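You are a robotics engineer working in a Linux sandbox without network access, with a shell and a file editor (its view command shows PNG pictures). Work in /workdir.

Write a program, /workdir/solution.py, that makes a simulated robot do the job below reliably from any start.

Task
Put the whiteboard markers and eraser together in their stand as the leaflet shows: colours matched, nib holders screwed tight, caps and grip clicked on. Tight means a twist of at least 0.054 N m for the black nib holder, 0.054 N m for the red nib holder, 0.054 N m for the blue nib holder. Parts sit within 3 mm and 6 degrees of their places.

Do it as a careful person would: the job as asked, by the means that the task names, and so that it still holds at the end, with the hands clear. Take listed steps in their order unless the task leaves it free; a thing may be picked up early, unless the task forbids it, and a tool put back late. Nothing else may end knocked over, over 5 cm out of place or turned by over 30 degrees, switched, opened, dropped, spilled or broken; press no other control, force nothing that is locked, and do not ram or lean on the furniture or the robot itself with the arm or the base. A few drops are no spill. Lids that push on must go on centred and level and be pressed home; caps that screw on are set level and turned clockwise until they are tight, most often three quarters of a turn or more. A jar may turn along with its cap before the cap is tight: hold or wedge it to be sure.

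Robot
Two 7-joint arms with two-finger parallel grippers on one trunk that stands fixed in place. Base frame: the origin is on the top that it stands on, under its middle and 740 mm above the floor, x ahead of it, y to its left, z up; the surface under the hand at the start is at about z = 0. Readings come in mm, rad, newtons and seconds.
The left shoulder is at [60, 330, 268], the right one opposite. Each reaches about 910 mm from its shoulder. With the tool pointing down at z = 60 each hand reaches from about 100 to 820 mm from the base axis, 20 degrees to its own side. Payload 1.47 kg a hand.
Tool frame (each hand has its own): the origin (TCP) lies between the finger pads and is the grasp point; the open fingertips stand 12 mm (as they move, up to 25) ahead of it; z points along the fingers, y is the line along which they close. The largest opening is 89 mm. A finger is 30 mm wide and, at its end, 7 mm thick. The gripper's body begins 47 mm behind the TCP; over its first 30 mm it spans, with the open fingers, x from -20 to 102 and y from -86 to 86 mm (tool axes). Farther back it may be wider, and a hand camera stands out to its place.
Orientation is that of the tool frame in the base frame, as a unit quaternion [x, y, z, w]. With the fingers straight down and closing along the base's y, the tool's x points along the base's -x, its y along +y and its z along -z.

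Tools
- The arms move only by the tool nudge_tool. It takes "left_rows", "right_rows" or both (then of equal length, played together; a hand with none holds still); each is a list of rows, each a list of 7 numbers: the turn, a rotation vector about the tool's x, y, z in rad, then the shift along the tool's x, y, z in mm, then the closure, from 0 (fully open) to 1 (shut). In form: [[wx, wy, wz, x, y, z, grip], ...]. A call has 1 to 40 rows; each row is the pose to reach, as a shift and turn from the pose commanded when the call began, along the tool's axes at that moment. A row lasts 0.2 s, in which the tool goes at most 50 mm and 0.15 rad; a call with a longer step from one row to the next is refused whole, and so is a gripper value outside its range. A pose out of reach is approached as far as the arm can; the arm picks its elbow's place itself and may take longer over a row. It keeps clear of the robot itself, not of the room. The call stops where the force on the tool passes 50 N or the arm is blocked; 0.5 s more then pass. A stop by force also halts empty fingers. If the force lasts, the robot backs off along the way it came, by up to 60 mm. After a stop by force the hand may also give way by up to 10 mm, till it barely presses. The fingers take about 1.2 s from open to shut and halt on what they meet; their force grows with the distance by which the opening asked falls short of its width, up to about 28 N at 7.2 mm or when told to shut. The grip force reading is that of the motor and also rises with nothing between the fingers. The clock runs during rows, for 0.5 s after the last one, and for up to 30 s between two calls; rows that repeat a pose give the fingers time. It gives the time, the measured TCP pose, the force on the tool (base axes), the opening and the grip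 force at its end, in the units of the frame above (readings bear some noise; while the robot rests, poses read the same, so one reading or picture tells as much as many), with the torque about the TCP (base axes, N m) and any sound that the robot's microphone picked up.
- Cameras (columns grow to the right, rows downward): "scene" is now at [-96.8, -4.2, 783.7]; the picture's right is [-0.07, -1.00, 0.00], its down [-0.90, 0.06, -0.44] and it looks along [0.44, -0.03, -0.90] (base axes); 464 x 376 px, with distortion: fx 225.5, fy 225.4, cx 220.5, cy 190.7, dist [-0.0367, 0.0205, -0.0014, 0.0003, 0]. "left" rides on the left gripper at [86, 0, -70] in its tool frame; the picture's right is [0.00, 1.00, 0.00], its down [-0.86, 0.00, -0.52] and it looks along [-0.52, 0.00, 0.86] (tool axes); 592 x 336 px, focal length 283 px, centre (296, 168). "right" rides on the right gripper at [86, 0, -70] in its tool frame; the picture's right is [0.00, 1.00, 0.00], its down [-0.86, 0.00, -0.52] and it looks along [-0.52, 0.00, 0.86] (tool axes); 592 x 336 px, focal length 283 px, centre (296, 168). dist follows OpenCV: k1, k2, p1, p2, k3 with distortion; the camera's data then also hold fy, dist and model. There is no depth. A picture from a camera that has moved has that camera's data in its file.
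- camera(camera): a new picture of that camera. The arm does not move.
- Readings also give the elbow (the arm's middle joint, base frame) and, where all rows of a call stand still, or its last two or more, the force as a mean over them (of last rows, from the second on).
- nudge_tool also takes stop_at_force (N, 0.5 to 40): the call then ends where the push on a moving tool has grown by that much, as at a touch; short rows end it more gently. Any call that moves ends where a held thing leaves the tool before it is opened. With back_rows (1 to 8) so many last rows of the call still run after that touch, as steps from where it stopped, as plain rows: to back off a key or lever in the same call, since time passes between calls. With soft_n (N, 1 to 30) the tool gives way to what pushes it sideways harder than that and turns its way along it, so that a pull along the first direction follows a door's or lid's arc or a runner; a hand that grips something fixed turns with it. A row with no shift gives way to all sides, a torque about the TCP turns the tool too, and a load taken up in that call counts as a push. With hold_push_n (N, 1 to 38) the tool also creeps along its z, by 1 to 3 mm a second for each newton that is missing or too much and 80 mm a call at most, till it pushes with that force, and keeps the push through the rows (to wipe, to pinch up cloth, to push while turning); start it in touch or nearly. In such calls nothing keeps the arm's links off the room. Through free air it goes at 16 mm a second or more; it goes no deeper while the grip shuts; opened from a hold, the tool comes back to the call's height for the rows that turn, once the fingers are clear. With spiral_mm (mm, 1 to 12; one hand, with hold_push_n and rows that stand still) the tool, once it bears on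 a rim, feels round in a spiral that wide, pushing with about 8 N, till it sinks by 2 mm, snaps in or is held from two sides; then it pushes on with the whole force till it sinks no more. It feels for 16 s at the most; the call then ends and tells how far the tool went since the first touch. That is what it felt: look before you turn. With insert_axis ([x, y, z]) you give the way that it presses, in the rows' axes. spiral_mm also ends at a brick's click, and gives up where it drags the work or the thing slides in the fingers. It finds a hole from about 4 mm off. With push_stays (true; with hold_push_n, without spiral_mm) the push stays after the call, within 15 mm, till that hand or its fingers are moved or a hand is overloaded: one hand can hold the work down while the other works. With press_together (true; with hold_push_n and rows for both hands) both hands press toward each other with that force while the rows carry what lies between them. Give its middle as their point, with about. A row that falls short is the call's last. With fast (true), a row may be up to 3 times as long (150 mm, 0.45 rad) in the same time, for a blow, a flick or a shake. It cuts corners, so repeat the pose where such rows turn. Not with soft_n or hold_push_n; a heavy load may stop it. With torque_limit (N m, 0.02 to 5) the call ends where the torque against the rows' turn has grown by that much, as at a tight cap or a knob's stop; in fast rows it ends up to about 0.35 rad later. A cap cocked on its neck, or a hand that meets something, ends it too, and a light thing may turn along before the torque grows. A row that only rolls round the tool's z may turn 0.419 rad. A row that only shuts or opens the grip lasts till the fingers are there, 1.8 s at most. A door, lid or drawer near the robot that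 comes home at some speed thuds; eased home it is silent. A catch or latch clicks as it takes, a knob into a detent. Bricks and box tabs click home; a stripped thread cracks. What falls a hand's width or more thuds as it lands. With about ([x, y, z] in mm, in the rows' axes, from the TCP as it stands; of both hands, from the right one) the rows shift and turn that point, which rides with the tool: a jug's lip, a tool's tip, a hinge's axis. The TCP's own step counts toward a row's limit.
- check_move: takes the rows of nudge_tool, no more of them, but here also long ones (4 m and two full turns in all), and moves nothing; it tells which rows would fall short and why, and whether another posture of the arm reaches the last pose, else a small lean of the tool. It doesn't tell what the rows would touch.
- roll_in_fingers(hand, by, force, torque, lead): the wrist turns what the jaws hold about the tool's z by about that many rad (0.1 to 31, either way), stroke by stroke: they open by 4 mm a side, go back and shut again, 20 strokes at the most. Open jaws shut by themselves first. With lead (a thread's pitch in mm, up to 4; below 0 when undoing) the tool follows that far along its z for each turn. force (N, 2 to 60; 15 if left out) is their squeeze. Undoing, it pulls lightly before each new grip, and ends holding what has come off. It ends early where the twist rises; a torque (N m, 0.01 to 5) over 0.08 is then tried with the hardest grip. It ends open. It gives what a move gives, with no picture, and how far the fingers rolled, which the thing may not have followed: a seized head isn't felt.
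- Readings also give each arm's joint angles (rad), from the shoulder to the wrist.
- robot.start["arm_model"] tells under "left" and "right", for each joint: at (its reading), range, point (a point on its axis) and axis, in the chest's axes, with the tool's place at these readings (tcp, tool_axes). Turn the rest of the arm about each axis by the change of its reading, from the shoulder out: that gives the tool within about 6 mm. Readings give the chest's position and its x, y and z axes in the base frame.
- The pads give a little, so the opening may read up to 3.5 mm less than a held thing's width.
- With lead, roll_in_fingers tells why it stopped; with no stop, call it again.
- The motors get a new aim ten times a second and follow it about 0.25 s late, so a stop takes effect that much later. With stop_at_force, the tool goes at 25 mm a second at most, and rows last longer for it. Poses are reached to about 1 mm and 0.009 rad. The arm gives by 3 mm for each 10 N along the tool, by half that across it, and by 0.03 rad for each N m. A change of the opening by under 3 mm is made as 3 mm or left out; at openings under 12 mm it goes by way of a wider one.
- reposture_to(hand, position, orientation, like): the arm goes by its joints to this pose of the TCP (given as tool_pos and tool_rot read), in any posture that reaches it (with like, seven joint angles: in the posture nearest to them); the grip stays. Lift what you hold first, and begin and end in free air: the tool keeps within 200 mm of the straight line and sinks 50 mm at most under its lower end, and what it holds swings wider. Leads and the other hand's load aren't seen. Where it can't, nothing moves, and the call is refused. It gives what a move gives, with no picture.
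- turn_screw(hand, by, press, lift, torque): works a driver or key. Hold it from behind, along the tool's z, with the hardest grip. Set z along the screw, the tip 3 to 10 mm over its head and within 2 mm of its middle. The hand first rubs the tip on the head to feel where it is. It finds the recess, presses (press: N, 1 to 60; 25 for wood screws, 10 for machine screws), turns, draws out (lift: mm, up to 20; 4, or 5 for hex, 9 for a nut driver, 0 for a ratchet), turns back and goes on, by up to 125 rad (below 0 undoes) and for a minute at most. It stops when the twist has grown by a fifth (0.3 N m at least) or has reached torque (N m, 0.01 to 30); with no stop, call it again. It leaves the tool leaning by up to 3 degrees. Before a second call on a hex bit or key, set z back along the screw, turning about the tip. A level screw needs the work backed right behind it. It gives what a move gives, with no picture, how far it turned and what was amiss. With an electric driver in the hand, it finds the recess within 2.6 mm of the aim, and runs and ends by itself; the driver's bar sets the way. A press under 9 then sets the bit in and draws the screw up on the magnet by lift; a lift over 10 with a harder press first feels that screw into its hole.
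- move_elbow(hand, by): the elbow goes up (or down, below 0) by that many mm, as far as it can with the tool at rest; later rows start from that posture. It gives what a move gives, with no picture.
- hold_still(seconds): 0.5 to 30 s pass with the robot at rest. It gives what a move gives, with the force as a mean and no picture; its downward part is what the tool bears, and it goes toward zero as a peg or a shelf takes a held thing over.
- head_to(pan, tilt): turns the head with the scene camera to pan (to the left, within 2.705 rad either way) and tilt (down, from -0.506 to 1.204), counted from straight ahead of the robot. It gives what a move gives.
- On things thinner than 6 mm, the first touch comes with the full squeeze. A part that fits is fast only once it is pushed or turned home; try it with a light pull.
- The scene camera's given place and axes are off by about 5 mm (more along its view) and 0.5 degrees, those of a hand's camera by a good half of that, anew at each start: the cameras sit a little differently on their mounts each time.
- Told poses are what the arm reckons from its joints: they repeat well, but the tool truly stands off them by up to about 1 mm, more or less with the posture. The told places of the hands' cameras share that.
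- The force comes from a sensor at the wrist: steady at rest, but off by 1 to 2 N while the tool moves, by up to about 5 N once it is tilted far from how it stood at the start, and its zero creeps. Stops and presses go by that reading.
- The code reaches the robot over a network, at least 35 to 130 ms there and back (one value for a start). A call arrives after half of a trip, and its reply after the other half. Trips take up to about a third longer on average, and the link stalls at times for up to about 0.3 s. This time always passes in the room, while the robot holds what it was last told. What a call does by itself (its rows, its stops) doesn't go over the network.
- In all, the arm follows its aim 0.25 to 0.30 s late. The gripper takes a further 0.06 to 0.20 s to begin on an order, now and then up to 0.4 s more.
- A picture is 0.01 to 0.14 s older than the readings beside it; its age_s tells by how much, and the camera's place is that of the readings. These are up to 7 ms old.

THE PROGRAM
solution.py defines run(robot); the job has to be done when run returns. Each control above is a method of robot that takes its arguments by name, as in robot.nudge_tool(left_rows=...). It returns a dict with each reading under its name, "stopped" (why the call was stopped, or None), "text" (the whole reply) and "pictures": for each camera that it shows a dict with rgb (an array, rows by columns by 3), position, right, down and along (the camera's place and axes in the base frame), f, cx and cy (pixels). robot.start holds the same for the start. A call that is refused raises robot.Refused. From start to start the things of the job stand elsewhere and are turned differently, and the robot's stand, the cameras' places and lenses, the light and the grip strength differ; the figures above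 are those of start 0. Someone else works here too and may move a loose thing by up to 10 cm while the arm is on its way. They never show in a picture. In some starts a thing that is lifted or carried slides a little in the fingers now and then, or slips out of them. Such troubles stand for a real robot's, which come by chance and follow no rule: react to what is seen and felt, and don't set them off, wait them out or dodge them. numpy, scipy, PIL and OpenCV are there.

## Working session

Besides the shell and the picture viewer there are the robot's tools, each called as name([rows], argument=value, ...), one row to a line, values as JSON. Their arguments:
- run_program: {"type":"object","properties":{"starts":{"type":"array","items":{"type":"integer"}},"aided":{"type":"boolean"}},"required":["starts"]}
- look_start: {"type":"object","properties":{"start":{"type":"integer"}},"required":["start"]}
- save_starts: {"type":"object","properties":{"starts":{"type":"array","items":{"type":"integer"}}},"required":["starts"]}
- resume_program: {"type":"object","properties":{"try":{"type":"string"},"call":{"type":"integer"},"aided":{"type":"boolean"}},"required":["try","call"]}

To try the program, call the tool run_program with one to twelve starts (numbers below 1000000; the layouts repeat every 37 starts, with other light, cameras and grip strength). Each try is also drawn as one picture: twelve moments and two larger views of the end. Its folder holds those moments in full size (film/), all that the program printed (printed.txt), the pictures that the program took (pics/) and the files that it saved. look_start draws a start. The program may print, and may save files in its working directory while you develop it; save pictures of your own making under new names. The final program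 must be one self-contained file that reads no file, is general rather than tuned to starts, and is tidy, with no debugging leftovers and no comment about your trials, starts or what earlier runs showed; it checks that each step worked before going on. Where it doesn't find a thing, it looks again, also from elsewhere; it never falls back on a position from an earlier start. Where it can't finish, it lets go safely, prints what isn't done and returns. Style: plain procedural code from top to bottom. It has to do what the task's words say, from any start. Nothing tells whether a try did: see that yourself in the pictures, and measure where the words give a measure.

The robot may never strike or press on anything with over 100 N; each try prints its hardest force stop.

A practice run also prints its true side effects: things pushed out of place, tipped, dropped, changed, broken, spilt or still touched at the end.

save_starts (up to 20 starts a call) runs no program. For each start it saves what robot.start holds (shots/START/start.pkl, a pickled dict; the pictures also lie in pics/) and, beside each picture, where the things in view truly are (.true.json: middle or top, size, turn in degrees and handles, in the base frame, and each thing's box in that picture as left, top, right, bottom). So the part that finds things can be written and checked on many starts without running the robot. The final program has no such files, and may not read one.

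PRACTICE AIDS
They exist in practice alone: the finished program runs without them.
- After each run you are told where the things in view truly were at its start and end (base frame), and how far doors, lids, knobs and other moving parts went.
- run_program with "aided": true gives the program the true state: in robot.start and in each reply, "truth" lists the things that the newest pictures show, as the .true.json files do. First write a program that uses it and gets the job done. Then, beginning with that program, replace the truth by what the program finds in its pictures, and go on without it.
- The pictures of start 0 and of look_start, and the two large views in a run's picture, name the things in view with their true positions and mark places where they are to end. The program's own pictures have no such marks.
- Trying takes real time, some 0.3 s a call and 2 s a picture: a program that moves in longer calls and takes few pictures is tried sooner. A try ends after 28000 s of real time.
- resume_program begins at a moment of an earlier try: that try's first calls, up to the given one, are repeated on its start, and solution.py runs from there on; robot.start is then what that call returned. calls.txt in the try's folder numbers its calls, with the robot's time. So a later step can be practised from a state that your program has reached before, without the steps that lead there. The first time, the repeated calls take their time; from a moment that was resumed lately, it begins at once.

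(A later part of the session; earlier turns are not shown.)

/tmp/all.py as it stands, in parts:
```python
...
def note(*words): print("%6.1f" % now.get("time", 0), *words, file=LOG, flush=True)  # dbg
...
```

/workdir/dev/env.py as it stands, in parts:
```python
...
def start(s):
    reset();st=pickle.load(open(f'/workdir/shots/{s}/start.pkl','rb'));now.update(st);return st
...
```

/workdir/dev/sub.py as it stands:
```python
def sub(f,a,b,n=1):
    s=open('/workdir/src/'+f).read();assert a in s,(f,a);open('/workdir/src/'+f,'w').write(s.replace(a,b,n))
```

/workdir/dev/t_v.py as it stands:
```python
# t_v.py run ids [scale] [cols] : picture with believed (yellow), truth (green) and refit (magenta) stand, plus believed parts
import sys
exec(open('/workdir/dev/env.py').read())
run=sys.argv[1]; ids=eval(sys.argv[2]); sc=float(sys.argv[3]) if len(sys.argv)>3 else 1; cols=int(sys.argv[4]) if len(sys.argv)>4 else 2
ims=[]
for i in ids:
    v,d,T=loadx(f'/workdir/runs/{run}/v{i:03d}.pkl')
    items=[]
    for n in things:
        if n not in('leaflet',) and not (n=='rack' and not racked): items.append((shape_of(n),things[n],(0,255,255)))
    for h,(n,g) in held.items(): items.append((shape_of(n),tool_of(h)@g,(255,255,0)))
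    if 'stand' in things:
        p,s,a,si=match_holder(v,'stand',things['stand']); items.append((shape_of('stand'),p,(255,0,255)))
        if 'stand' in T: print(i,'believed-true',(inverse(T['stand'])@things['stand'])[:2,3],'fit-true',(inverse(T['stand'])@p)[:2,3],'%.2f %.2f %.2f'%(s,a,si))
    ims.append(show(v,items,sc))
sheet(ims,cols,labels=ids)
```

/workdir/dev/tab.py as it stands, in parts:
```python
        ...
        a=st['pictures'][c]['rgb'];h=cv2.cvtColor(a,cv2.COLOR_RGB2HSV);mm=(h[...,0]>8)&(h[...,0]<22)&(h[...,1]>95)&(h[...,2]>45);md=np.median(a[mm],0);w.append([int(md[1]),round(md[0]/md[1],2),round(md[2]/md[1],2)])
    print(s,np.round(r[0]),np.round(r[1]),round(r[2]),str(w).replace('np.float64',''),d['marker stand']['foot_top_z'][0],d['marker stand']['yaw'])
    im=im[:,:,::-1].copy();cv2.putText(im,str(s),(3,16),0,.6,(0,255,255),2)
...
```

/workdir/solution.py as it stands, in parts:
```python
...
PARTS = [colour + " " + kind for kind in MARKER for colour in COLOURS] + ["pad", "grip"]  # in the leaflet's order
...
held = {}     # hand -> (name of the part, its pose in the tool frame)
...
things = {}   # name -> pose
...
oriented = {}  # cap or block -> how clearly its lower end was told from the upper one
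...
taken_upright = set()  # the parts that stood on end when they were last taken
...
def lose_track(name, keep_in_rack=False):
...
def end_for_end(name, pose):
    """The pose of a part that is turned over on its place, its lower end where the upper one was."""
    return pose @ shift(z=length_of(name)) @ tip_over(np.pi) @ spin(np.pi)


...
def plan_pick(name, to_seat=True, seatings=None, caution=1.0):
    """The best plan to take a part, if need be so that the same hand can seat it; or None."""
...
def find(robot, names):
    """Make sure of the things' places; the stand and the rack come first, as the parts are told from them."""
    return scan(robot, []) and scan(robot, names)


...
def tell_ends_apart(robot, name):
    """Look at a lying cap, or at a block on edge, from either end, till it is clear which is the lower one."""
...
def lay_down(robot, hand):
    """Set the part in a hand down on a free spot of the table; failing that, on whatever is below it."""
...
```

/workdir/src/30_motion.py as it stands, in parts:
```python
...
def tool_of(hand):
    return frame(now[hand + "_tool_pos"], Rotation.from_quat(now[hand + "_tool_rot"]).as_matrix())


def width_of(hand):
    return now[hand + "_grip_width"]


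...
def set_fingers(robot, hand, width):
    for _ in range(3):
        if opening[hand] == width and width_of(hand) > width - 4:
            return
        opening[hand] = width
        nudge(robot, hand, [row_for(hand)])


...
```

View /workdir/runs/061_start1000/film.png

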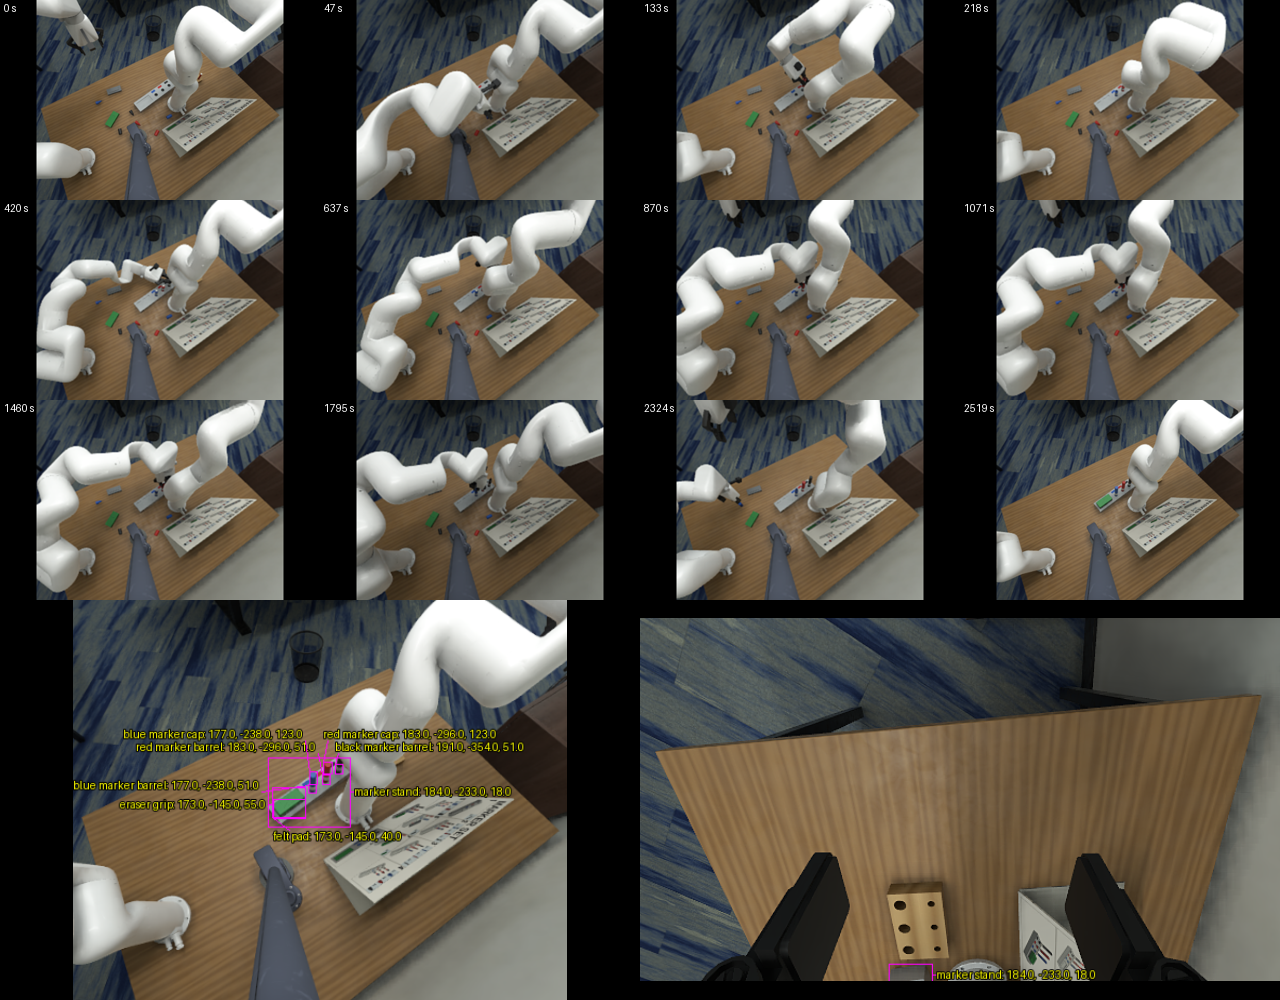

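```bash
cd /workdir; sed -n 1,95p src/30_motion.py; for d in runs/061_start10*; do echo "$(basename $d) pics $(grep -c camera $d/calls.txt) moves $(grep -c reposture $d/calls.txt)"; done
```

```text
# ----------------------------------------------------------------------------------------- motion

def ask(robot, control, **arguments):
    """Call a control and keep its readings; None if it is refused."""
    try:
        reply = getattr(robot, control)(**arguments)
    except robot.Refused:
        note("refused", control, sys.exc_info()[1])  # dbg
        return None
    now.update({key: value for key, value in reply.items() if key != "pictures"})
    sounds.extend(word for line in reply["text"].splitlines() if "heard" in line for word in re.findall("[a-z]+", line))
    if reply["stopped"] or "heard" in reply["text"]: note("  *", control, reply["stopped"], [line for line in reply["text"].splitlines() if "heard" in line]) if "as much as was asked" not in (reply["stopped"] or "") else 0  # dbg
    TRUTH[0] = reply.get("truth", TRUTH[0])  # dbg
    for hand in held: note("      hold", held[hand][0], HOLD(hand), control) if HOLD(hand) else 0  # dbg
    for hand in [hand for hand in held if width_of(hand) < 6 or "left the tool" in (reply["stopped"] or "")]:
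        note("LOST", held[hand][0], tool_of(hand)[:3, 3])  # dbg
        name, grasp = held.pop(hand)
        last_seen[name] = let_go_at[name] = middle_of(name, tool_of(hand) @ grasp)
        oriented.pop(name, None)
    return reply


def joints_of(hand):
    return np.array(now[hand + "_joint angles"], float)


def tool_of(hand):
    return frame(now[hand + "_tool_pos"], Rotation.from_quat(now[hand + "_tool_rot"]).as_matrix())


def width_of(hand):
    return now[hand + "_grip_width"]


def force_on(hand):
    return np.array(now[hand + "_wrist_force"], float)


def balls_of(hand):
    return hand_balls(width_of(hand), held.get(hand))


def row_for(hand, turn=(0, 0, 0), move=(0, 0, 0)):
    return [float(value) for value in (*turn, *move, np.clip(1 - opening[hand] / FULLY_OPEN, 0, 1))]


def nudge(robot, hand, rows, **options):
    return ask(robot, "nudge_tool", **{hand + "_rows": rows}, **options)


def set_fingers(robot, hand, width):
    for _ in range(3):
        if opening[hand] == width and width_of(hand) > width - 4:
            return
        opening[hand] = width
        nudge(robot, hand, [row_for(hand)])


def glide(robot, hand, pose, step=25.0, **options):
    """One straight move of the tool; tells whether it ran to its end."""
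    here = tool_of(hand)
    turn, move = turn_between(here, pose), carry(inverse(here), pose[:3, 3])
    count = int(np.clip(np.ceil(max(np.linalg.norm(move) / step, np.linalg.norm(turn) / 0.12)), 1, 40))
    rows = [row_for(hand, turn * k / count, move * k / count) for k in range(1, count + 1)]
    reply = nudge(robot, hand, rows, **options)
    return bool(reply) and not reply["stopped"]


def step_through(robot, hand, moves):
    """Shift the tool through points that are given in base axes, from where it was last told to be."""
    nudge(robot, hand, [row_for(hand, move=move) for move in np.array(moves, float) @ tool_of(hand)[:3, :3]])


def is_at(hand, pose, within=1.0):
    here = tool_of(hand)
    return distance(here, pose) < within and np.linalg.norm(turn_between(here, pose)) < within / 60


def settle(robot, hand, pose, within=1.0, **options):
    """Go straight to a pose and take out what the move left over."""
    for _ in range(3):
        if is_at(hand, pose, within):
            return True
        if not glide(robot, hand, pose, **options):
            return False
    return is_at(hand, pose, 2 * within + 1)


def find_way(hand, goal, solids, other_arm):
    """Postures that lead from the present one to the goal along free straight lines, or None."""
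    start, balls = joints_of(hand), balls_of(hand)
    ends = np.minimum(clearances(hand, np.array([start, goal]), balls, solids, other_arm), 0) - 1
    weights = np.array([1, 1, 0.8, 0.8, 0.5, 0.5, 0.25])

    def free(a, b):
061_start1000 pics 91 moves 300
061_start1001 pics 63 moves 160
061_start1002 pics 66 moves 198
061_start1003 pics 61 moves 140
061_start1004 pics 60 moves 154
061_start1005 pics 64 moves 158
061_start1006 pics 64 moves 178
061_start1007 pics 63 moves 196
061_start1008 pics 65 moves 151
061_start1009 pics 59 moves 134
061_start1010 pics 62 moves 169
061_start1011 pics 61 moves 168
```

```bash
cd /workdir; cat dev/exp_chaos.py; cat src/05_debug.py | cut -c1-200; sed -n 110,135p src/10_geometry.py
```

```text
real_put_in, real_stock, real_ask, real_run, DROPS = put_in, take_stock, ask, run, {}


def take_stock(views, focus=None):
    if "stand" in things and luck.random() < 0.09:
        note("CHAOS lost stand"); lose_track("stand"); return
    if "rack" in things and racked and luck.random() < 0.05:
        note("CHAOS lost rack"); lose_track("rack")
        for part in racked:
            lose_track(part, keep_in_rack=True); tints.pop(slots[part], None)
        return
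    real_stock(views, focus)


def ask(robot, control, **arguments):
    if control == "reposture_to" and luck.random() < 0.03:
        note("CHAOS refusal"); return None
    return real_ask(robot, control, **arguments)


def put_in(robot, hand):
    name, grasp = held[hand]
    if name in DROPS and "stand" in things:
        where = DROPS.pop(name)
        plan = plan_seating(hand, name, grasp) if where == 1 else None
        if plan:
            arrive(robot, plan)
            glide(robot, hand, shift(*luck.uniform(-25, 25, 2)) @ tool_of(hand))
        else:
            glide(robot, hand, shift(*luck.uniform(-30, 30, 2), 35 + 30 * where) @ tool_of(hand))
        note("DROP", name, where, tool_of(hand)[:3, 3])
        set_fingers(robot, hand, 60); set_fingers(robot, hand, 0)
        return False
    return real_put_in(robot, hand)


def run(robot):
    global luck
    luck = np.random.default_rng(int(abs(robot.start["left_tool_pos"][0] * 10)))
    DROPS.update({PARTS[6 + luck.integers(3)]: luck.integers(3), PARTS[9 + luck.integers(3)]: luck.integers(3)})
    real_run(robot)
import pickle, time, sys  # dbg
import numpy as np  # dbg
np.set_printoptions(precision=2, suppress=True, linewidth=200)  # dbg
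LOG = open("log.txt", "w")  # dbg
def note(*words): print("%6.1f" % now.get("time", 0), *words, file=LOG, flush=True)  # dbg
SHOTS = [0]  # dbg
def keep_picture(camera, picture): SHOTS[0] += 1; note("picture", SHOTS[0], camera); pickle.dump(dict(now={k: v for k, v in now.items() if k not in ("text", "arm_model")}, camera=camera, picture=dict(
TRUTH = [None]  # dbg
CHOICE = [None]  # dbg
ROBOT = [None]  # dbg
def TWIST(name): return [(t["name"][-6:], t["yaw"], t["foot_top_z"], t["tilt"]) for t in TRUTH[0] or [] if t["name"] in (name, colour_of(name) + " marker barrel")]  # dbg
def HOLD(hand):  # dbg
    name, grasp = held[hand]; mine = tool_of(hand) @ grasp  # dbg
    for t in [t for t in TRUTH[0] or [] if truth_name(t["name"]) == name]:  # dbg
        off = tool_of(hand)[:3, :3].T @ (np.array(t["centre"]) - middle_of(name, mine)); tilt = t["tilt"] - np.degrees(np.arccos(np.clip(mine[2, 2], -1, 1)))  # dbg
        if np.linalg.norm(off) > 3 or abs(tilt) > 3.5: return "%s %.0f w %.1f" % (off, tilt, width_of(hand))  # dbg
SCORES, SHADE, ON_END = [None], [None], [None]  # dbg
def OFF(name): return [str((middle_of(name) - t["centre"]).round(1)) for t in TRUTH[0] or [] if truth_name(t["name"]) == name] or "?"  # dbg
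def FINAL():  # dbg
    T = load_truth(TRUTH[0] or []); things.update({k: T[k] for k in T if k == "stand"})  # dbg
    return " ".join("%s %.1f/%.1f" % (n, np.linalg.norm((T[n] - seat_of(n))[:2, 3]), (T[n] - seat_of(n))[2, 3]) for n in T if n in PARTS and distance(T[n], seat_of(n)) > 2.2), len(T)  # dbg
things = {}   # name -> pose
room = {}     # the table (pose and half size) and the walls (solids)
trust = {}    # name -> how good the sighting of a loose part was, from 0 to 1
last_seen = {}  # name -> where a thing that is missing was last
glimpsed = {}  # stand or rack -> where a picture seemed to show it
let_go_at = {}  # part -> where its middle was when it last left the fingers
seated = []   # the parts that have been put in their seats
done = []     # the parts that are fast in their seats
oriented = {}  # cap or block -> how clearly its lower end was told from the upper one
sounds = []   # what was heard since the last part was taken
shunned = []  # the plans that the arms could not carry out
slots = {}    # part -> its place in the rack
racked = []   # the parts that still stand in the rack
tints = {}    # slot of the rack -> the sum of the colours that were seen in it
taken_upright = set()  # the parts that stood on end when they were last taken
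mounting = {}  # camera -> correction of its told pose
calibration = dict.fromkeys(HANDS, 0.5)  # hand -> the share of the fingers' outline that bore this correction out
balance = {}  # camera -> colour gains
chance = np.random.default_rng(0)


def kind_of(name):
    return name.split(" ", 1)[1] if name.startswith(COLOURS) else name


def colour_of(name):
```

```bash
cd /workdir; for r in 046 050 051 055 056 057 058 059; do for d in runs/${r}_start*; do grep -B6 " LOST " $d/log.txt | grep -E " LOST |\* (nudge|reposture)" | sed 's/  */ /g' | cut -c1-110 | awk -v d=$(basename $d) '/LOST/{print d, $0, "<-", prev} {prev=$3" "$4" "$5" "$6" "$7}'; done; done | cut -c1-150; ls -d runs/{046,050,051,055,056,057,058,059}_start* | wc -l
```

```text
046_start101  625.6 LOST blue nib holder [ 212.8 -229.1 101.1] <- nudge_tool stopped in row 6
046_start335 1023.7 LOST pad [267.3 -15.7 120.4] <- reposture_to stopped (left hand): the
046_start349  956.5 LOST blue cap [ 302.1 -183.8 183.2] <- reposture_to stopped (right hand): the
046_start349 1293.9 LOST grip [ 536.4 -375.8 311. ] <- reposture_to stopped (right hand): the
046_start349 1833.2 LOST grip [ 393.2 -154.8 102.6] <- reposture_to stopped (right hand): the
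046_start349 1851.5 LOST grip [372.9 -99.1 87.6] <- nudge_tool stopped in row 6
050_start367 1143.4 LOST pad [195.7 -85.5 102.1] <- reposture_to stopped (left hand): the
050_start419  481.6 LOST red nib holder [271.7 279.1 115.3] <- nudge_tool stopped in row 5
050_start425 1388.8 LOST grip [136.3 125.3 169.9] <- reposture_to stopped (right hand): the
051_start442 1345.6 LOST pad [ 264.2 -168.9 119. ] <- reposture_to stopped (left hand): the
055_start482 1140.4 LOST black cap [101. 156. 99.8] <- nudge_tool stopped in row 6
055_start482 1524.1 LOST pad [302.7 48.3 143.9] <- reposture_to stopped (left hand): the
055_start483  857.9 LOST red cap [ 367.7 -325.8 184.9] <- reposture_to stopped (left hand): the
055_start489 1162.7 LOST pad [ 369.8 -187.8 70.5] <- nudge_tool stopped in row 9
055_start701  230.6 LOST black cartridge [337.9 174.7 206.6] <- reposture_to stopped (left hand): the
055_start701  522.8 LOST red nib holder [ 49.8 -176.5 73.8] <- nudge_tool stopped in row 1
056_start519  128.4 LOST red barrel [ 182.7 -462. 132.5] <- nudge_tool stopped in row 6
056_start710 1035.6 LOST pad [229.5 171.5 165.4] <- reposture_to stopped (right hand): the
056_start713  810.0 LOST black cap [ 342.8 -219.5 90.1] <- nudge_tool stopped in row 6
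056_start728  732.8 LOST black cap [324.9 85. 148.2] <- reposture_to stopped (left hand): the
056_start738  948.3 LOST red cap [110.2 51.4 92.6] <- nudge_tool stopped in row 6
057_start744  343.4 LOST black nib holder [363. 10.8 101.3] <- reposture_to stopped (right hand): the
057_start744 1005.0 LOST blue cap [ 93.1 -117.8 99.8] <- nudge_tool stopped in row 6
057_start749  246.0 LOST black nib holder [150.2 74.8 113.4] <- reposture_to stopped (right hand): the
057_start768 1073.3 LOST pad [374.7 122.9 122. ] <- reposture_to stopped (left hand): the
057_start769  671.3 LOST black cap [431.9 97.5 158.9] <- reposture_to stopped (left hand): the
059_start831  933.4 LOST black cap [ 344.1 -251. 164.2] <- reposture_to stopped (right hand): the
86
```

```bash
cd /workdir; cat > dev/exp_drops.py <<'EOF'

real_ask, real_run, real_pick, real_bring, DROPS, ARMED, FLIP = ask, run, pick_up, bring_to_seat, {}, {}, []


def drop(robot, hand):
    ARMED.pop(hand, None)
    note("DROP", held[hand][0], tool_of(hand)[:3, 3])
    set_fingers(robot, hand, width_of(hand) + 8); set_fingers(robot, hand, 0)


def ask(robot, control, **arguments):
    reply = real_ask(robot, control, **arguments)
    hand = arguments.get("hand")
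    if control == "reposture_to" and reply and hand in ARMED and hand in held:
        ARMED[hand] -= 1
        if ARMED[hand] <= 0:
            drop(robot, hand)
            reply = dict(reply, stopped="the held thing left the tool")
    return reply


def pick_up(robot, name, plan):
    ARMED.clear()
    if real_pick(robot, name, plan) and name in DROPS and name not in FLIP:
        ARMED[plan[1]] = DROPS.pop(name)
        if ARMED[plan[1]] == 0:
            drop(robot, plan[1])
    return plan[1] in held


def bring_to_seat(robot, name):
    if name in FLIP and find(robot, [name]):
        tell_ends_apart(robot, name)
        if name in things and name in oriented:
            things[name], oriented[name] = end_for_end(name, things[name]), 9
            plan = plan_pick(name)
            if plan and pick_up(robot, name, plan):
                taken_upright.add(name); lay_down(robot, plan[1]); note("FLIPPED", name)
                taken_upright.discard(name)
                if name in things: lose_track(name)
            elif name in things:
                things[name] = end_for_end(name, things[name])
            oriented.pop(name, None)
        FLIP.clear()
    return real_bring(robot, name)


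def run(robot):
    luck = np.random.default_rng(int(abs(robot.start["left_tool_pos"][0] * 10)))
    DROPS.update({name: int(luck.choice([0, 1, 1, 2, 2, 3])) for name in PARTS if luck.random() < 0.6})
    FLIP.append(PARTS[9 + luck.integers(3)]); DROPS.pop(FLIP[0], None)
    note("DROPS", DROPS, FLIP)
    real_run(robot)
EOF
cat > /tmp/e3.py <<'EOF'
exec(open('/workdir/dev/sub.py').read())
sub('30_motion.py','''        name, grasp = held.pop(hand)
''','''        name, grasp = held.pop(hand)
        print("The " + name + " has slipped out of the fingers.")
''')
EOF
python /tmp/e3.py; dev/build.sh; cat dev/exp_drops.py >> solution.py; sed -n 95,231p src/30_motion.py | grep -n "reposture_to"
```

```text
2400 solution.py
63:            reply = ask(robot, "reposture_to", hand=hand, position=pose[:3, 3].tolist(),
```

run_program(starts=[882,884,886,890,893,897], aided=true)

```text
start 882: the program ran to its end; ended at 1835 s after 1148 calls; force stops 0; side effects: none; picture: runs/062_start882/film.png
truly, at the start (base frame, mm): marker stand middle [275.0, 62.0, 18.0], turned 2.0 degrees; black marker barrel middle [320.0, 213.0, 48.0], turned -52.0 degrees; black ink cartridge middle [398.0, 204.0, 49.0], turned -52.0 degrees; red marker barrel middle [354.0, 169.0, 48.0], turned -52.0 degrees; red ink cartridge middle [331.0, 290.0, 49.0], turned -52.0 degrees; blue marker barrel middle [286.0, 256.0, 48.0], turned -52.0 degrees; blue ink cartridge middle [364.0, 247.0, 49.0], turned -52.0 degrees; felt pad middle [473.0, -41.0, 9.0], turned -94.0 degrees; black marker cap middle [237.0, -332.0, 11.0], turned 128.0 degrees; red nib holder middle [274.0, -135.0, 9.0], turned -134.0 degrees; red marker cap middle [495.0, -356.0, 11.0], turned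 -101.0 degrees; blue nib holder middle [399.0, -251.0, 9.0], turned 8.0 degrees; blue marker cap middle [340.0, -98.0, 11.0], turned 53.0 degrees; eraser grip middle [349.0, -472.0, 10.0], turned -78.0 degrees; refill rack middle [342.0, 230.0, 15.0], turned -52.0 degrees; leaflet middle [628.0, 29.0, 133.0], turned -95.0 degrees
truly, at the end (base frame, mm): marker stand middle [275.0, 62.0, 18.0], turned 2.0 degrees; black marker barrel middle [155.0, 67.0, 51.0], turned 159.0 degrees; red marker barrel middle [213.0, 68.0, 51.0], turned 124.0 degrees; blue marker barrel middle [271.0, 70.0, 51.0], turned 142.0 degrees; felt pad middle [362.0, 64.0, 40.0], turned 2.0 degrees; black nib holder middle [155.0, 67.0, 110.0], turned -58.0 degrees; black marker cap middle [155.0, 67.0, 123.0], turned -23.0 degrees; red marker cap middle [213.0, 68.0, 123.0], turned 3.0 degrees; blue nib holder middle [271.0, 70.0, 110.0], turned 67.0 degrees; blue marker cap middle [271.0, 70.0, 123.0], turned -4.0 degrees; eraser grip middle [362.0, 64.0, 55.0], turned -178.0 degrees
The red cartridge has slipped out of the fingers.
The blue cartridge has slipped out of the fingers.
The black nib holder has slipped out of the fingers.
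The blue nib holder has slipped out of the fingers.
The blue cap has slipped out of the fingers.
The grip has slipped out of the fingers.
The markers and the eraser are together in their stand.

start 884: the program ran to its end; ended at 1431 s after 924 calls; force stops 0; side effects: none; picture: runs/062_start884/film.png
truly, at the start (base frame, mm): marker stand middle [218.0, 138.0, 18.0], turned -178.0 degrees; black marker barrel middle [213.0, 314.0, 48.0], turned -94.0 degrees; black ink cartridge middle [265.0, 256.0, 49.0], turned -94.0 degrees; red marker barrel middle [209.0, 260.0, 48.0], turned -94.0 degrees; red ink cartridge middle [272.0, 365.0, 49.0], turned -94.0 degrees; blue ink cartridge middle [269.0, 310.0, 49.0], turned -94.0 degrees; felt pad middle [264.0, 10.0, 9.0], turned -16.0 degrees; black nib holder middle [320.0, -407.0, 9.0], turned 18.0 degrees; black marker cap middle [329.0, -337.0, 11.0], turned 83.0 degrees; red nib holder middle [295.0, -224.0, 9.0], turned -58.0 degrees; red marker cap middle [335.0, -166.0, 11.0], turned 77.0 degrees; blue nib holder middle [251.0, -74.0, 9.0], turned 8.0 degrees; blue marker cap middle [338.0, -107.0, 11.0], turned 11.0 degrees; eraser grip middle [206.0, -335.0, 10.0], turned 77.0 degrees; leaflet middle [587.0, -53.0, 133.0], turned -79.0 degrees; refill rack middle [241.0, 312.0, 15.0], turned -94.0 degrees
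truly, at the end (base frame, mm): marker stand middle [218.0, 138.0, 18.0], turned -178.0 degrees; black marker barrel middle [338.0, 134.0, 51.0], turned 72.0 degrees; red marker barrel middle [280.0, 132.0, 51.0], turned 110.0 degrees; blue marker barrel middle [223.0, 130.0, 51.0], turned 50.0 degrees; felt pad middle [130.0, 134.0, 40.0], turned 2.0 degrees; black nib holder middle [338.0, 134.0, 110.0], turned 133.0 degrees; black marker cap middle [338.0, 134.0, 123.0], turned -55.0 degrees; red marker cap middle [280.0, 132.0, 123.0], turned -100.0 degrees; blue marker cap middle [223.0, 130.0, 123.0], turned 144.0 degrees; eraser grip middle [130.0, 134.0, 55.0], turned -178.0 degrees
The black cartridge has slipped out of the fingers.
The red nib holder has slipped out of the fingers.
The pad has slipped out of the fingers.
The grip has slipped out of the fingers.
The markers and the eraser are together in their stand.

start 886: the program ran to its end; ended at 2134 s after 1288 calls; force stops 0; side effects: none; picture: runs/062_start886/film.png
truly, at the start (base frame, mm): marker stand middle [252.0, -91.0, 18.0], turned -93.0 degrees; black marker barrel middle [312.0, 390.0, 48.0], turned -121.0 degrees; black ink cartridge middle [332.0, 315.0, 49.0], turned -121.0 degrees; red marker barrel middle [284.0, 343.0, 48.0], turned -121.0 degrees; red ink cartridge middle [388.0, 409.0, 49.0], turned -121.0 degrees; blue marker barrel middle [340.0, 438.0, 48.0], turned -121.0 degrees; blue ink cartridge middle [360.0, 362.0, 49.0], turned -121.0 degrees; felt pad middle [422.0, -103.0, 9.0], turned -114.0 degrees; black nib holder middle [463.0, -256.0, 9.0], turned 2.0 degrees; black marker cap middle [80.0, -86.0, 11.0], turned 87.0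 degrees; red nib holder middle [51.0, -242.0, 9.0], turned 4.0 degrees; red marker cap middle [110.0, 47.0, 11.0], turned 58.0 degrees; blue nib holder middle [326.0, -338.0, 9.0], turned 93.0 degrees; blue marker cap middle [162.0, 86.0, 11.0], turned -114.0 degrees; eraser grip middle [419.0, 83.0, 10.0], turned 112.0 degrees; refill rack middle [336.0, 376.0, 15.0], turned -121.0 degrees
truly, at the end (base frame, mm): marker stand middle [252.0, -91.0, 18.0], turned -93.0 degrees; black marker barrel middle [265.0, 29.0, 51.0], turned 21.0 degrees; red marker barrel middle [262.0, -29.0, 51.0], turned 9.0 degrees; blue marker barrel middle [260.0, -87.0, 51.0], turned -30.0 degrees; felt pad middle [249.0, -178.0, 40.0], turned -93.0 degrees; black marker cap middle [265.0, 29.0, 123.0], turned 14.0 degrees; red marker cap middle [263.0, -29.0, 123.0], turned -130.0 degrees; blue nib holder middle [260.0, -87.0, 110.0], turned 177.0 degrees; blue marker cap middle [260.0, -87.0, 123.0], turned 141.0 degrees; eraser grip middle [249.0, -178.0, 55.0], turned 87.0 degrees
The red barrel has slipped out of the fingers.
The red barrel has slipped out of the fingers.
The black cartridge has slipped out of the fingers.
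The red cartridge has slipped out of the fingers.
The blue cartridge has slipped out of the fingers.
The red nib holder has slipped out of the fingers.
The blue cap has slipped out of the fingers.
The markers and the eraser are together in their stand.

start 890: the program ran to its end; ended at 1602 s after 1024 calls; force stops 0; side effects: none; picture: runs/062_start890/film.png
truly, at the start (base frame, mm): marker stand middle [262.0, 80.0, 18.0], turned -87.0 degrees; black marker barrel middle [245.0, 365.0, 48.0], turned -107.0 degrees; black ink cartridge middle [283.0, 297.0, 49.0], turned -107.0 degrees; red marker barrel middle [229.0, 313.0, 48.0], turned -107.0 degrees; red ink cartridge middle [314.0, 402.0, 49.0], turned -107.0 degrees; blue marker barrel middle [261.0, 418.0, 48.0], turned -107.0 degrees; blue ink cartridge middle [299.0, 350.0, 49.0], turned -107.0 degrees; felt pad middle [411.0, 86.0, 9.0], turned -159.0 degrees; black nib holder middle [204.0, -290.0, 9.0], turned -76.0 degrees; black marker cap middle [195.0, -205.0, 11.0], turned -133.0 degrees; red nib holder middle [261.0, -196.0, 9.0], turned 86.0 degrees; red marker cap middle [273.0, -307.0, 11.0], turned -6.0 degrees; blue nib holder middle [343.0, -353.0, 9.0], turned -92.0 degrees; eraser grip middle [413.0, -55.0, 10.0], turned 1.0 degrees; refill rack middle [272.0, 357.0, 15.0], turned -107.0 degrees; leaflet middle [604.0, -14.0, 133.0], turned -86.0 degrees
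truly, at the end (base frame, mm): marker stand middle [262.0, 75.0, 18.0], turned -87.0 degrees; black marker barrel middle [264.0, 196.0, 51.0], turned 79.0 degrees; red marker barrel middle [266.0, 138.0, 51.0], turned 105.0 degrees; blue marker barrel middle [270.0, 79.0, 51.0], turned 43.0 degrees; felt pad middle [266.0, -13.0, 40.0], turned -87.0 degrees; black marker cap middle [264.0, 196.0, 123.0], turned -162.0 degrees; red marker cap middle [266.0, 138.0, 123.0], turned 114.0 degrees; blue nib holder middle [270.0, 79.0, 110.0], turned 172.0 degrees; blue marker cap middle [270.0, 79.0, 123.0], turned 17.0 degrees; eraser grip middle [266.0, -13.0, 55.0], turned -87.0 degrees
The red barrel has slipped out of the fingers.
The blue barrel has slipped out of the fingers.
The red cartridge has slipped out of the fingers.
The black nib holder has slipped out of the fingers.
The markers and the eraser are together in their stand.

start 893: the program ran to its end; ended at 2753 s after 1678 calls; force stops 0; side effects: none; picture: runs/062_start893/film.png
truly, at the start (base frame, mm): marker stand middle [166.0, 21.0, 18.0], turned 64.0 degrees; black marker barrel middle [374.0, 229.0, 48.0], turned -86.0 degrees; black ink cartridge middle [434.0, 178.0, 49.0], turned -86.0 degrees; red marker barrel middle [378.0, 174.0, 48.0], turned -86.0 degrees; red ink cartridge middle [426.0, 288.0, 49.0], turned -86.0 degrees; blue marker barrel middle [370.0, 284.0, 48.0], turned -86.0 degrees; blue ink cartridge middle [430.0, 233.0, 49.0], turned -86.0 degrees; felt pad middle [331.0, -21.0, 9.0], turned 79.0 degrees; black nib holder middle [328.0, -121.0, 9.0], turned -152.0 degrees; black marker cap middle [235.0, -174.0, 11.0], turned -160.0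 degrees; red nib holder middle [410.0, 85.0, 9.0], turned 120.0 degrees; red marker cap middle [362.0, -292.0, 11.0], turned 135.0 degrees; blue nib holder middle [254.0, -328.0, 9.0], turned -148.0 degrees; blue marker cap middle [298.0, -229.0, 11.0], turned 43.0 degrees; eraser grip middle [477.0, -219.0, 10.0], turned 22.0 degrees; refill rack middle [402.0, 231.0, 15.0], turned -86.0 degrees
truly, at the end (base frame, mm): marker stand middle [165.0, 22.0, 18.0], turned 64.0 degrees; black marker barrel middle [104.0, -82.0, 51.0], turned -99.0 degrees; red marker barrel middle [131.0, -29.0, 51.0], turned 76.0 degrees; blue marker barrel middle [156.0, 23.0, 51.0], turned 110.0 degrees; felt pad middle [204.0, 100.0, 40.0], turned 64.0 degrees; black marker cap middle [104.0, -82.0, 123.0], turned 49.0 degrees; red nib holder middle [131.0, -29.0, 110.0], turned -162.0 degrees; red marker cap middle [61.0, 16.0, 10.0], turned -3.0 degrees; blue nib holder middle [156.0, 23.0, 110.0], turned 8.0 degrees; blue marker cap middle [156.0, 23.0, 123.0], turned 70.0 degrees; eraser grip middle [204.0, 100.0, 55.0], turned 64.0 degrees
The black barrel has slipped out of the fingers.
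The blue cartridge has slipped out of the fingers.
The black nib holder has slipped out of the fingers.
The blue nib holder has slipped out of the fingers.
The blue cap has slipped out of the fingers.
Not done: red cap

start 897: the program ran to its end; ended at 2744 s after 1731 calls; force stops 0; side effects: none; picture: runs/062_start897/film.png
truly, at the start (base frame, mm): marker stand middle [278.0, 74.0, 18.0], turned -94.0 degrees; black ink cartridge middle [289.0, 288.0, 49.0], turned -86.0 degrees; red marker barrel middle [233.0, 284.0, 48.0], turned -86.0 degrees; red ink cartridge middle [282.0, 398.0, 49.0], turned -86.0 degrees; blue ink cartridge middle [285.0, 343.0, 49.0], turned -86.0 degrees; felt pad middle [398.0, 186.0, 9.0], turned 5.0 degrees; black nib holder middle [112.0, -105.0, 9.0], turned 94.0 degrees; black marker cap middle [312.0, -197.0, 11.0], turned 72.0 degrees; red nib holder middle [276.0, -148.0, 9.0], turned -152.0 degrees; red marker cap middle [253.0, -357.0, 11.0], turned 24.0 degrees; blue nib holder middle [396.0, 42.0, 9.0], turned 91.0 degrees; blue marker cap middle [309.0, -269.0, 11.0], turned -161.0 degrees; eraser grip middle [385.0, -180.0, 10.0], turned -69.0 degrees; leaflet middle [610.0, 149.0, 133.0], turned -102.0 degrees; refill rack middle [257.0, 341.0, 15.0], turned -86.0 degrees
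truly, at the end (base frame, mm): marker stand middle [278.0, 74.0, 18.0], turned -94.0 degrees; black marker barrel middle [341.0, 165.0, 11.0], turned 178.0 degrees; black ink cartridge middle [289.0, 288.0, 49.0], turned -86.0 degrees; red marker barrel middle [291.0, 135.0, 51.0], turned 82.0 degrees; blue marker barrel middle [287.0, 77.0, 51.0], turned 50.0 degrees; blue ink cartridge middle [362.0, 47.0, 6.0], turned 98.0 degrees; felt pad middle [272.0, -13.0, 40.0], turned -94.0 degrees; black nib holder middle [112.0, -105.0, 9.0], turned 94.0 degrees; black marker cap middle [312.0, -197.0, 11.0], turned 72.0 degrees; red nib holder middle [291.0, 135.0, 110.0], turned -96.0 degrees; red marker cap middle [291.0, 135.0, 123.0], turned -8.0 degrees; blue nib holder middle [287.0, 77.0, 110.0], turned -58.0 degrees; blue marker cap middle [287.0, 77.0, 123.0], turned -36.0 degrees; eraser grip middle [272.0, -13.0, 55.0], turned -94.0 degrees
The black barrel has slipped out of the fingers.
The red cartridge has slipped out of the fingers.
The blue cartridge has slipped out of the fingers.
The red nib holder has slipped out of the fingers.
The blue nib holder has slipped out of the fingers.
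The grip has slipped out of the fingers.
Not done: black barrel, black cartridge, black nib holder, black cap
```

```bash
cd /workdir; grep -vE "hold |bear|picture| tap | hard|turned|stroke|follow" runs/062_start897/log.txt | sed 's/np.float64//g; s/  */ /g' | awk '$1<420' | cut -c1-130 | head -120
```

```text
 0.0 DROPS {'black barrel': 1, 'red cartridge': 1, 'blue cartridge': 1, 'black nib holder': 2, 'red nib holder': 1, 'blue nib hold
 0.0 calibrate left 0.89 [-0.41 1.31 2.74]
 0.0 calibrate right 0.92 [-0.7 0.88 2.01]
 0.0 leaflet 0.88
 0.0 find stand spot [325. 0. 10.] doubt 1701
 6.2 search stand 0.97 [276. 72.] [array([0.99, 0.99, 1. ])]
 6.2 search rack 0.35 [ 316. -168.] []
 6.2 find rack spot [275. 75. 10.] doubt 1440
 6.2 find rack spot [ 275. -200. 10.] doubt 1430
 8.4 search rack 0.28 [384. 116.] []
 8.4 find rack spot [250. 225. 10.] doubt 1276
 17.9 search rack 0.67 [256. 344.] [array([0.77, 0.84, 0.94])]
 17.9 noted pad ['[ 3.5 0.2 -2. ]'] r 456 [ 0. -0. 1.]
 17.9 noted blue nib holder ['[-1. 1.8 0.1]'] r 553 
 36.5 find black nib holder spot [350. -75. 10.] doubt 1627
 38.9 noted grip ['[ 0. 2.9 -0. ]'] r 454 [0. 0. 1.]
 38.9 noted blue nib holder ['[1. 2. 0.1]'] r 343 
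 38.9 noted blue cap ['[ 0.3 3.9 -0.5]'] r 537 
 38.9 noted red nib holder ['[-0.4 4.3 0.1]'] r 469 
 38.9 noted black cap ['[ 0.8 3.9 -0.5]'] r 485 
 38.9 find black nib holder spot [175. -75. 10.] doubt 1436
 41.5 noted grip ['[-0.4 2. -0. ]'] r 437 [0. 0. 1.]
 41.5 noted blue nib holder ['[1.6 1.3 0.1]'] r 336 
 41.5 noted red nib holder ['[0.1 3.2 0.1]'] r 416 
 41.5 noted black nib holder ['[2.3 4.6 0.1]'] r 441 
 41.5 noted black cap ['[ 0.5 2.3 -0.5]'] r 445 
 41.5 find red cap spot [425. 225. 10.] doubt 1301
 58.1 noted pad ['[ 0.8 1.2 -2. ]'] r 433 [-0. -0. 1.]
 58.1 find red cap spot [ 300. -400. 10.] doubt 1178
 67.7 noted blue cap ['[ 3.8 1.1 -0.5]'] r 466 
 67.7 noted red cap ['[ 4.4 1.1 -0.5]'] r 442 
 67.7 ===== black barrel
 67.7 plan black barrel right (0.45, (0.5), (0.34))
 81.8 noted pad ['[-1.5 1.3 -2. ]'] r 345 [-0. -0. 1.]
 86.9 gripped black barrel right 20.4 [ 0.12 0.64 -0.44] [-0.4 0.2 0. ]
 91.1 DROP black barrel [338.4 198.7 212.8]
 92.9 * nudge_tool None ['heard: thud']
 94.2 LOST black barrel [339.3 198.8 212.7]
 94.2 off the way right the held thing left the tool [ 0.91 0.27 0.24 1.84 -0.28 0.79 0.66] [ 0.92 0.27 0.22 1.84 -0.28 0.79 0.66]
 95.4 find black barrel spot [400. 225. 10.] doubt 1614
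 98.9 shown black barrel 0.14
 98.9 hollow pad -0.94 -0.93
 98.9 noted pad ['[ 0.4 2.2 -2. ]'] r 282 oriented [0. 0. 1.]
 98.9 find black barrel spot [150. 200. 10.] doubt 1533
 101.8 find black barrel spot [297.04 193.78 94. ] doubt 1404
 103.5 shown black barrel 0.01
 103.5 noted blue nib holder ['[1.8 1.3 0.1]'] r 304 
 103.5 noted black nib holder ['[5.8 7.6 0.1]'] r 498 
 103.5 find black barrel spot [525. 475. 10.] doubt 1340
 119.5 find black barrel spot [ 450. -100. 10.] doubt 1107
 132.8 noted grip ['[ 3.1 -0.5 0. ]'] r 382 [ 0. -0. 1.]
 132.8 noted blue cap ['[ 4.2 0.2 -0.5]'] r 394 
 132.8 noted red cap ['[ 4.7 1.2 -0.5]'] r 425 
 132.8 noted black cap ['[ 4.1 0.1 -0.5]'] r 409 
 132.8 find black barrel spot [550. 150. 10.] doubt 866
 132.8 find black barrel spot [200. 275. 10.] doubt 861
 145.5 find black barrel spot [296.23 191.9 94. ] doubt 826
 148.4 shown black barrel 0.30
 148.4 shown black barrel 0.30
 148.4 hollow pad -0.68 -0.96
 148.4 noted pad ['[ 1.1 -0.6 -2. ]'] r 291 oriented [-0. 0. 1.]
 148.4 find black barrel spot [ 50. -175. 10.] doubt 805
 152.7 noted black nib holder ['[ 0.3 -0.8 0.1]'] r 434 
 152.7 find black barrel spot [ 25. 475. 10.] doubt 727
 159.6 find black barrel spot [ 500. -400. 10.] doubt 628
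 169.4 find black barrel spot [625. 300. 10.] doubt 390
 169.4 find black barrel spot [296.76 192.95 94. ] doubt 375
 177.0 shown black barrel 0.94
 177.0 shown black barrel 0.94
 177.0 on end black barrel ['[ 1.5 34.6 33. ]']
 177.0 hollow pad -0.87 -0.97
 177.0 noted pad ['[ 0.3 1.5 -2. ]'] r 328 oriented [-0. -0. 1.]
 177.0 plan black barrel right (0.0, (0.46), (0.24))
 182.0 shown black barrel 0.20
 182.0 shown black barrel 0.20
 182.0 noted blue nib holder ['[1.5 2.4 0.1]'] r 263 
 182.0 tracked black barrel 0.37962962962962965 0.5901639344262295
 187.9 gripped black barrel right 0.0 [-0.49 -0.27 0.3 ] [-0.2 0.2 0. ]
 191.2 find black barrel spot [350. 225. 10.] doubt 1613
 194.3 hollow pad -0.91 -0.94
 194.3 noted pad ['[ 0.1 2.1 -2. ]'] r 280 oriented [-0. 0. 1.]
 194.3 noted black barrel ['[7.5 1.1 0.5]'] r 292 
 194.3 plan black barrel None (0.0, (0.46), (0.24))
 211.1 hollow pad -0.63 -0.88
 211.1 noted pad ['[ 1.3 0.1 -2. ]'] r 183 oriented [0. 0. 1.]
 211.1 noted blue nib holder ['[1.8 1.4 0.1]'] r 243 
 218.3 gripped pad left 44.0 [-0.49 0.41 -0.57] [0.6 0.4 1.1]
 223.8 noted black nib holder ['[1.3 0.6 0.1]'] r 188 
 223.8 bare 0.000 7378.0
 232.3 laid pad [140. -10. 0.]
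 232.3 plan black barrel None (0.0, (0.46), (0.38))
 237.5 tracked black barrel 0.4457831325301205 0.5992779783393501
 237.5 noted black barrel ['[4.5 0. 0.5]'] r 160 
 237.5 gone black cap [ 310.25 -213.9 10.5 ]
 243.9 rake black barrel [0.55 0.59 2.79] [-0.4 0.9 0.2] [26.4 36.44 0. ] [-0.23 -0.6 -0.76]
 246.5 raked black barrel [0.34 1.15 2.39] [-0.3 1.7 -0.9]
 248.2 find black barrel spot [400. 200. 10.] doubt 1610
 251.9 find black barrel spot [200. 225. 10.] doubt 1505
 272.1 find black barrel spot [325. 0. 10.] doubt 1447
 274.1 noted pad ['[ 2.2 2.9 -2. ]'] r 488 [0. 0. 1.]
 274.1 find black barrel spot [275. 500. 10.] doubt 1289
 286.6 find black barrel spot [ 50. 125. 10.] doubt 1034
 290.7 noted pad ['[ 0.1 1.4 -2. ]'] r 334 [0. 0. 1.]
 290.7 find black barrel spot [600. 225. 10.] doubt 952
 290.7 find black barrel spot [ 200. -250. 10.] doubt 939
 298.2 noted blue cap ['[ 1.7 -0.6 -0.5]'] r 393 
 298.2 noted red cap ['[ 1.1 -0.4 -0.5]'] r 384 
 298.2 noted black cap ['[ 2. -0.1 -0.5]'] r 413 
 298.2 find black barrel spot [700. 425. 10.] doubt 738
 307.5 find black barrel spot [700. -50. 10.] doubt 643
 327.2 find black barrel spot [ 50. 400. 10.] doubt 559
 339.5 find black barrel spot [ 625. -425. 10.] doubt 506
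 350.5 find black barrel spot [550. 100. 10.] doubt 329
 350.5 find black barrel spot [600. 300. 10.] doubt 321
 350.5 find black barrel spot [ 325. -525. 10.] doubt 307
 352.9 find black barrel spot [ 0. -350. 10.] doubt 241
 357.9 find black barrel spot [200. 325. 10.] doubt 223
 366.8 find black barrel spot [525. 25. 10.] doubt 214
 366.8 find black barrel spot [600. 650. 10.] doubt 206
 380.9 find black barrel spot [125. 300. 10.] doubt 174
```

```bash
cd /workdir; grep -E "picture" runs/062_start897/log.txt | awk '$1>94 && $1<310 {printf "%s:%s%s ", $1,$3,substr($4,1,1)}'; echo; grep -vE "hold |bear|picture| hard|turned|stroke|follow|noted|find black barrel|hollow" runs/062_start897/log.txt | sed 's/np.float64//g; s/  */ /g' | awk '$1>420' | awk '/===== blue cartridge/{p=1} /===== red nib/{p=0} p' | cut -c1-130 | head -60; python dev/t_v.py 062_start897 "[11,12,13,22,23,24,27,28,29]" 0.75 3 | tail -1
```

```text
98.9:10r 101.8:11r 103.5:12r 119.5:13l 132.8:14r 145.5:15l 148.4:16l 152.7:17l 159.6:18l 169.4:19r 177.0:20r 182.0:21r 194.3:22r 211.1:23l 220.1:24l 223.8:25l 237.5:26l 251.9:27l 272.1:28r 274.1:29r 286.6:30l 290.7:31l 298.2:32l 307.5:33l 
1208.8 ===== blue cartridge
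1208.8 plan blue cartridge right (0.45, (0.42), (0.25))
1221.5 gripped blue cartridge right 11.8 [-0.32 0.55 0.62] [-0.1 0.1 -0.2]
1225.8 DROP blue cartridge [387.6 61.5 424.3]
1227.5 * nudge_tool None ['heard: thud']
1228.9 LOST blue cartridge [387.6 60.5 425.5]
1228.9 off the way right the held thing left the tool [ 1.19 -0.02 -0.42 1.56 0.23 1.42 -0.94] [ 1.06 -0.02 -0.29 1.56 0.24 1.42 -
1231.5 find blue cartridge spot [425. 75. 10.] doubt 1612
1234.9 shown blue cartridge 0.00
1234.9 find blue cartridge spot [ 450. -100. 10.] doubt 1536
1237.4 shown blue cartridge 0.18
1237.4 plan blue cartridge None (0.45, (0.42), (0.25))
1255.2 shown blue cartridge 0.05
1255.2 moved blue cartridge [481.44 75.81 6. ] [403.44 66.19 6. ]
1255.2 plan blue cartridge None (0.0, (0.59), (0.59))
1258.4 shown blue cartridge 0.07
1264.0 gripped blue cartridge left 11.5 [-0.53 -0.02 -0.14] [0.1 0.3 0.2]
1273.8 bare 0.001 16001.0
1281.8 laid blue cartridge [ 541.92 -143.36 6. ]
1281.8 plan blue cartridge right (0.0, (0.51), (0.45))
1300.0 shown blue cartridge 0.99
1300.0 tracked blue cartridge 0.8455882352941176 0.9927007299270073
1306.3 gripped blue cartridge right 11.8 [-0.12 0.37 0.2 ] [ 0.4 0. -0.1]
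1317.9 down cartridge True [-0.06 0.34 56.64] [-0.2 -0.2 1.7] 11.8
1318.9 tap -0.5 [306.4 63.4] [0.3 0. 7.1]
1320.5 tap -0.1 [306.1 64.3] [-0.2 -0.8 7.6]
1322.1 tap -0.5 [307.1 61.9] [-0.4 -0.2 7.4]
1323.6 tap -0.2 [307.9 65.1] [-0.5 -0.1 7.2]
1325.2 tap -0.3 [304.7 63.4] [-0.6 -0.8 10. ]
1326.8 tap -0.5 [308.1 62.2] [-0.3 -0.8 7.8]
1328.4 tap -0.2 [306.3 65.9] [-0.4 -0.2 7.1]
1330.0 tap -0.1 [305.6 61.8] [-0.5 -0.8 8. ]
1331.5 tap -0.4 [309.5 64.7] [ 0. -0.1 6.9]
1333.1 tap -0.2 [303.8 64.6] [-0.3 -0.6 7.8]
1334.7 tap 0.1 [307.8 60.7] [-0.3 -1.1 7.3]
1336.2 tap -0.2 [308.1 66.4] [-0.1 -0.1 6.7]
1337.8 tap -0.2 [303.6 62. ] [-0.5 -1. 9.6]
1339.4 tap -0.6 [309.7 62.7] [-0.2 -0.6 7.8]
1341.0 tap -0.3 [303.9 66.4] [ 0.1 -0.7 7.4]
1342.6 tap -0.1 [305.8 60.1] [-0.3 -0.6 7.6]
1344.1 tap -0.3 [309.4 66.2] [-0.5 -0.4 7.3]
1345.7 tap -0.3 [302.9 63.9] [-0.4 -0.6 7.3]
1347.3 tap -0.3 [309.4 60.5] [-0.4 -0.9 6.9]
1348.9 tap -0.1 [305.9 67.6] [-0.5 -0.2 7.2]
1350.5 tap -0.2 [304.1 60.3] [-0.1 -0.3 7.5]
1352.0 tap -0.6 [311.2 64. ] [0.3 0.1 6.5]
1353.6 tap -0.3 [302.7 66. ] [-0.4 -0.5 7.8]
1355.2 tap -0.2 [307.6 59.6] [-0.3 -0.9 7.8]
1362.5 down cartridge True [-0.34 0.32 56.44] [ 0.4 -0.1 1.3] 11.8
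1363.5 tap -0.5 [311. 60.8] [ 0. -0.9 7.3]
1365.1 tap -0.4 [310.9 61.5] [-0.1 -1.2 7.1]
1366.6 tap -0.4 [311.1 59.7] [-0.3 -1.2 9.2]
1368.2 tap -0.7 [312.2 62.7] [ 0. -0.9 7.2]
1369.8 tap -0.3 [309.3 61.1] [-0.1 -1.4 9.5]
1371.4 tap -0.4 [313.1 60. ] [ 0.1 -1.3 7. ]
1372.9 tap -0.4 [310.8 63.2] [-0.3 -0.9 7. ]
1374.5 tap -0.3 [310. 59.] [-0.1 -1.2 10. ]
1376.1 tap -0.9 [313.5 61.8] [-0.3 -1. 7.2]
1377.7 tap -0.5 [308.6 62.1] [-0.2 -1.5 7.6]
1379.2 tap -0.3 [312.7 58.2] [-0.6 -1.2 7.4]
29 believed-true [0.11 1.63] fit-true [-2.37  2.07] 0.99 0.99 0.99
```

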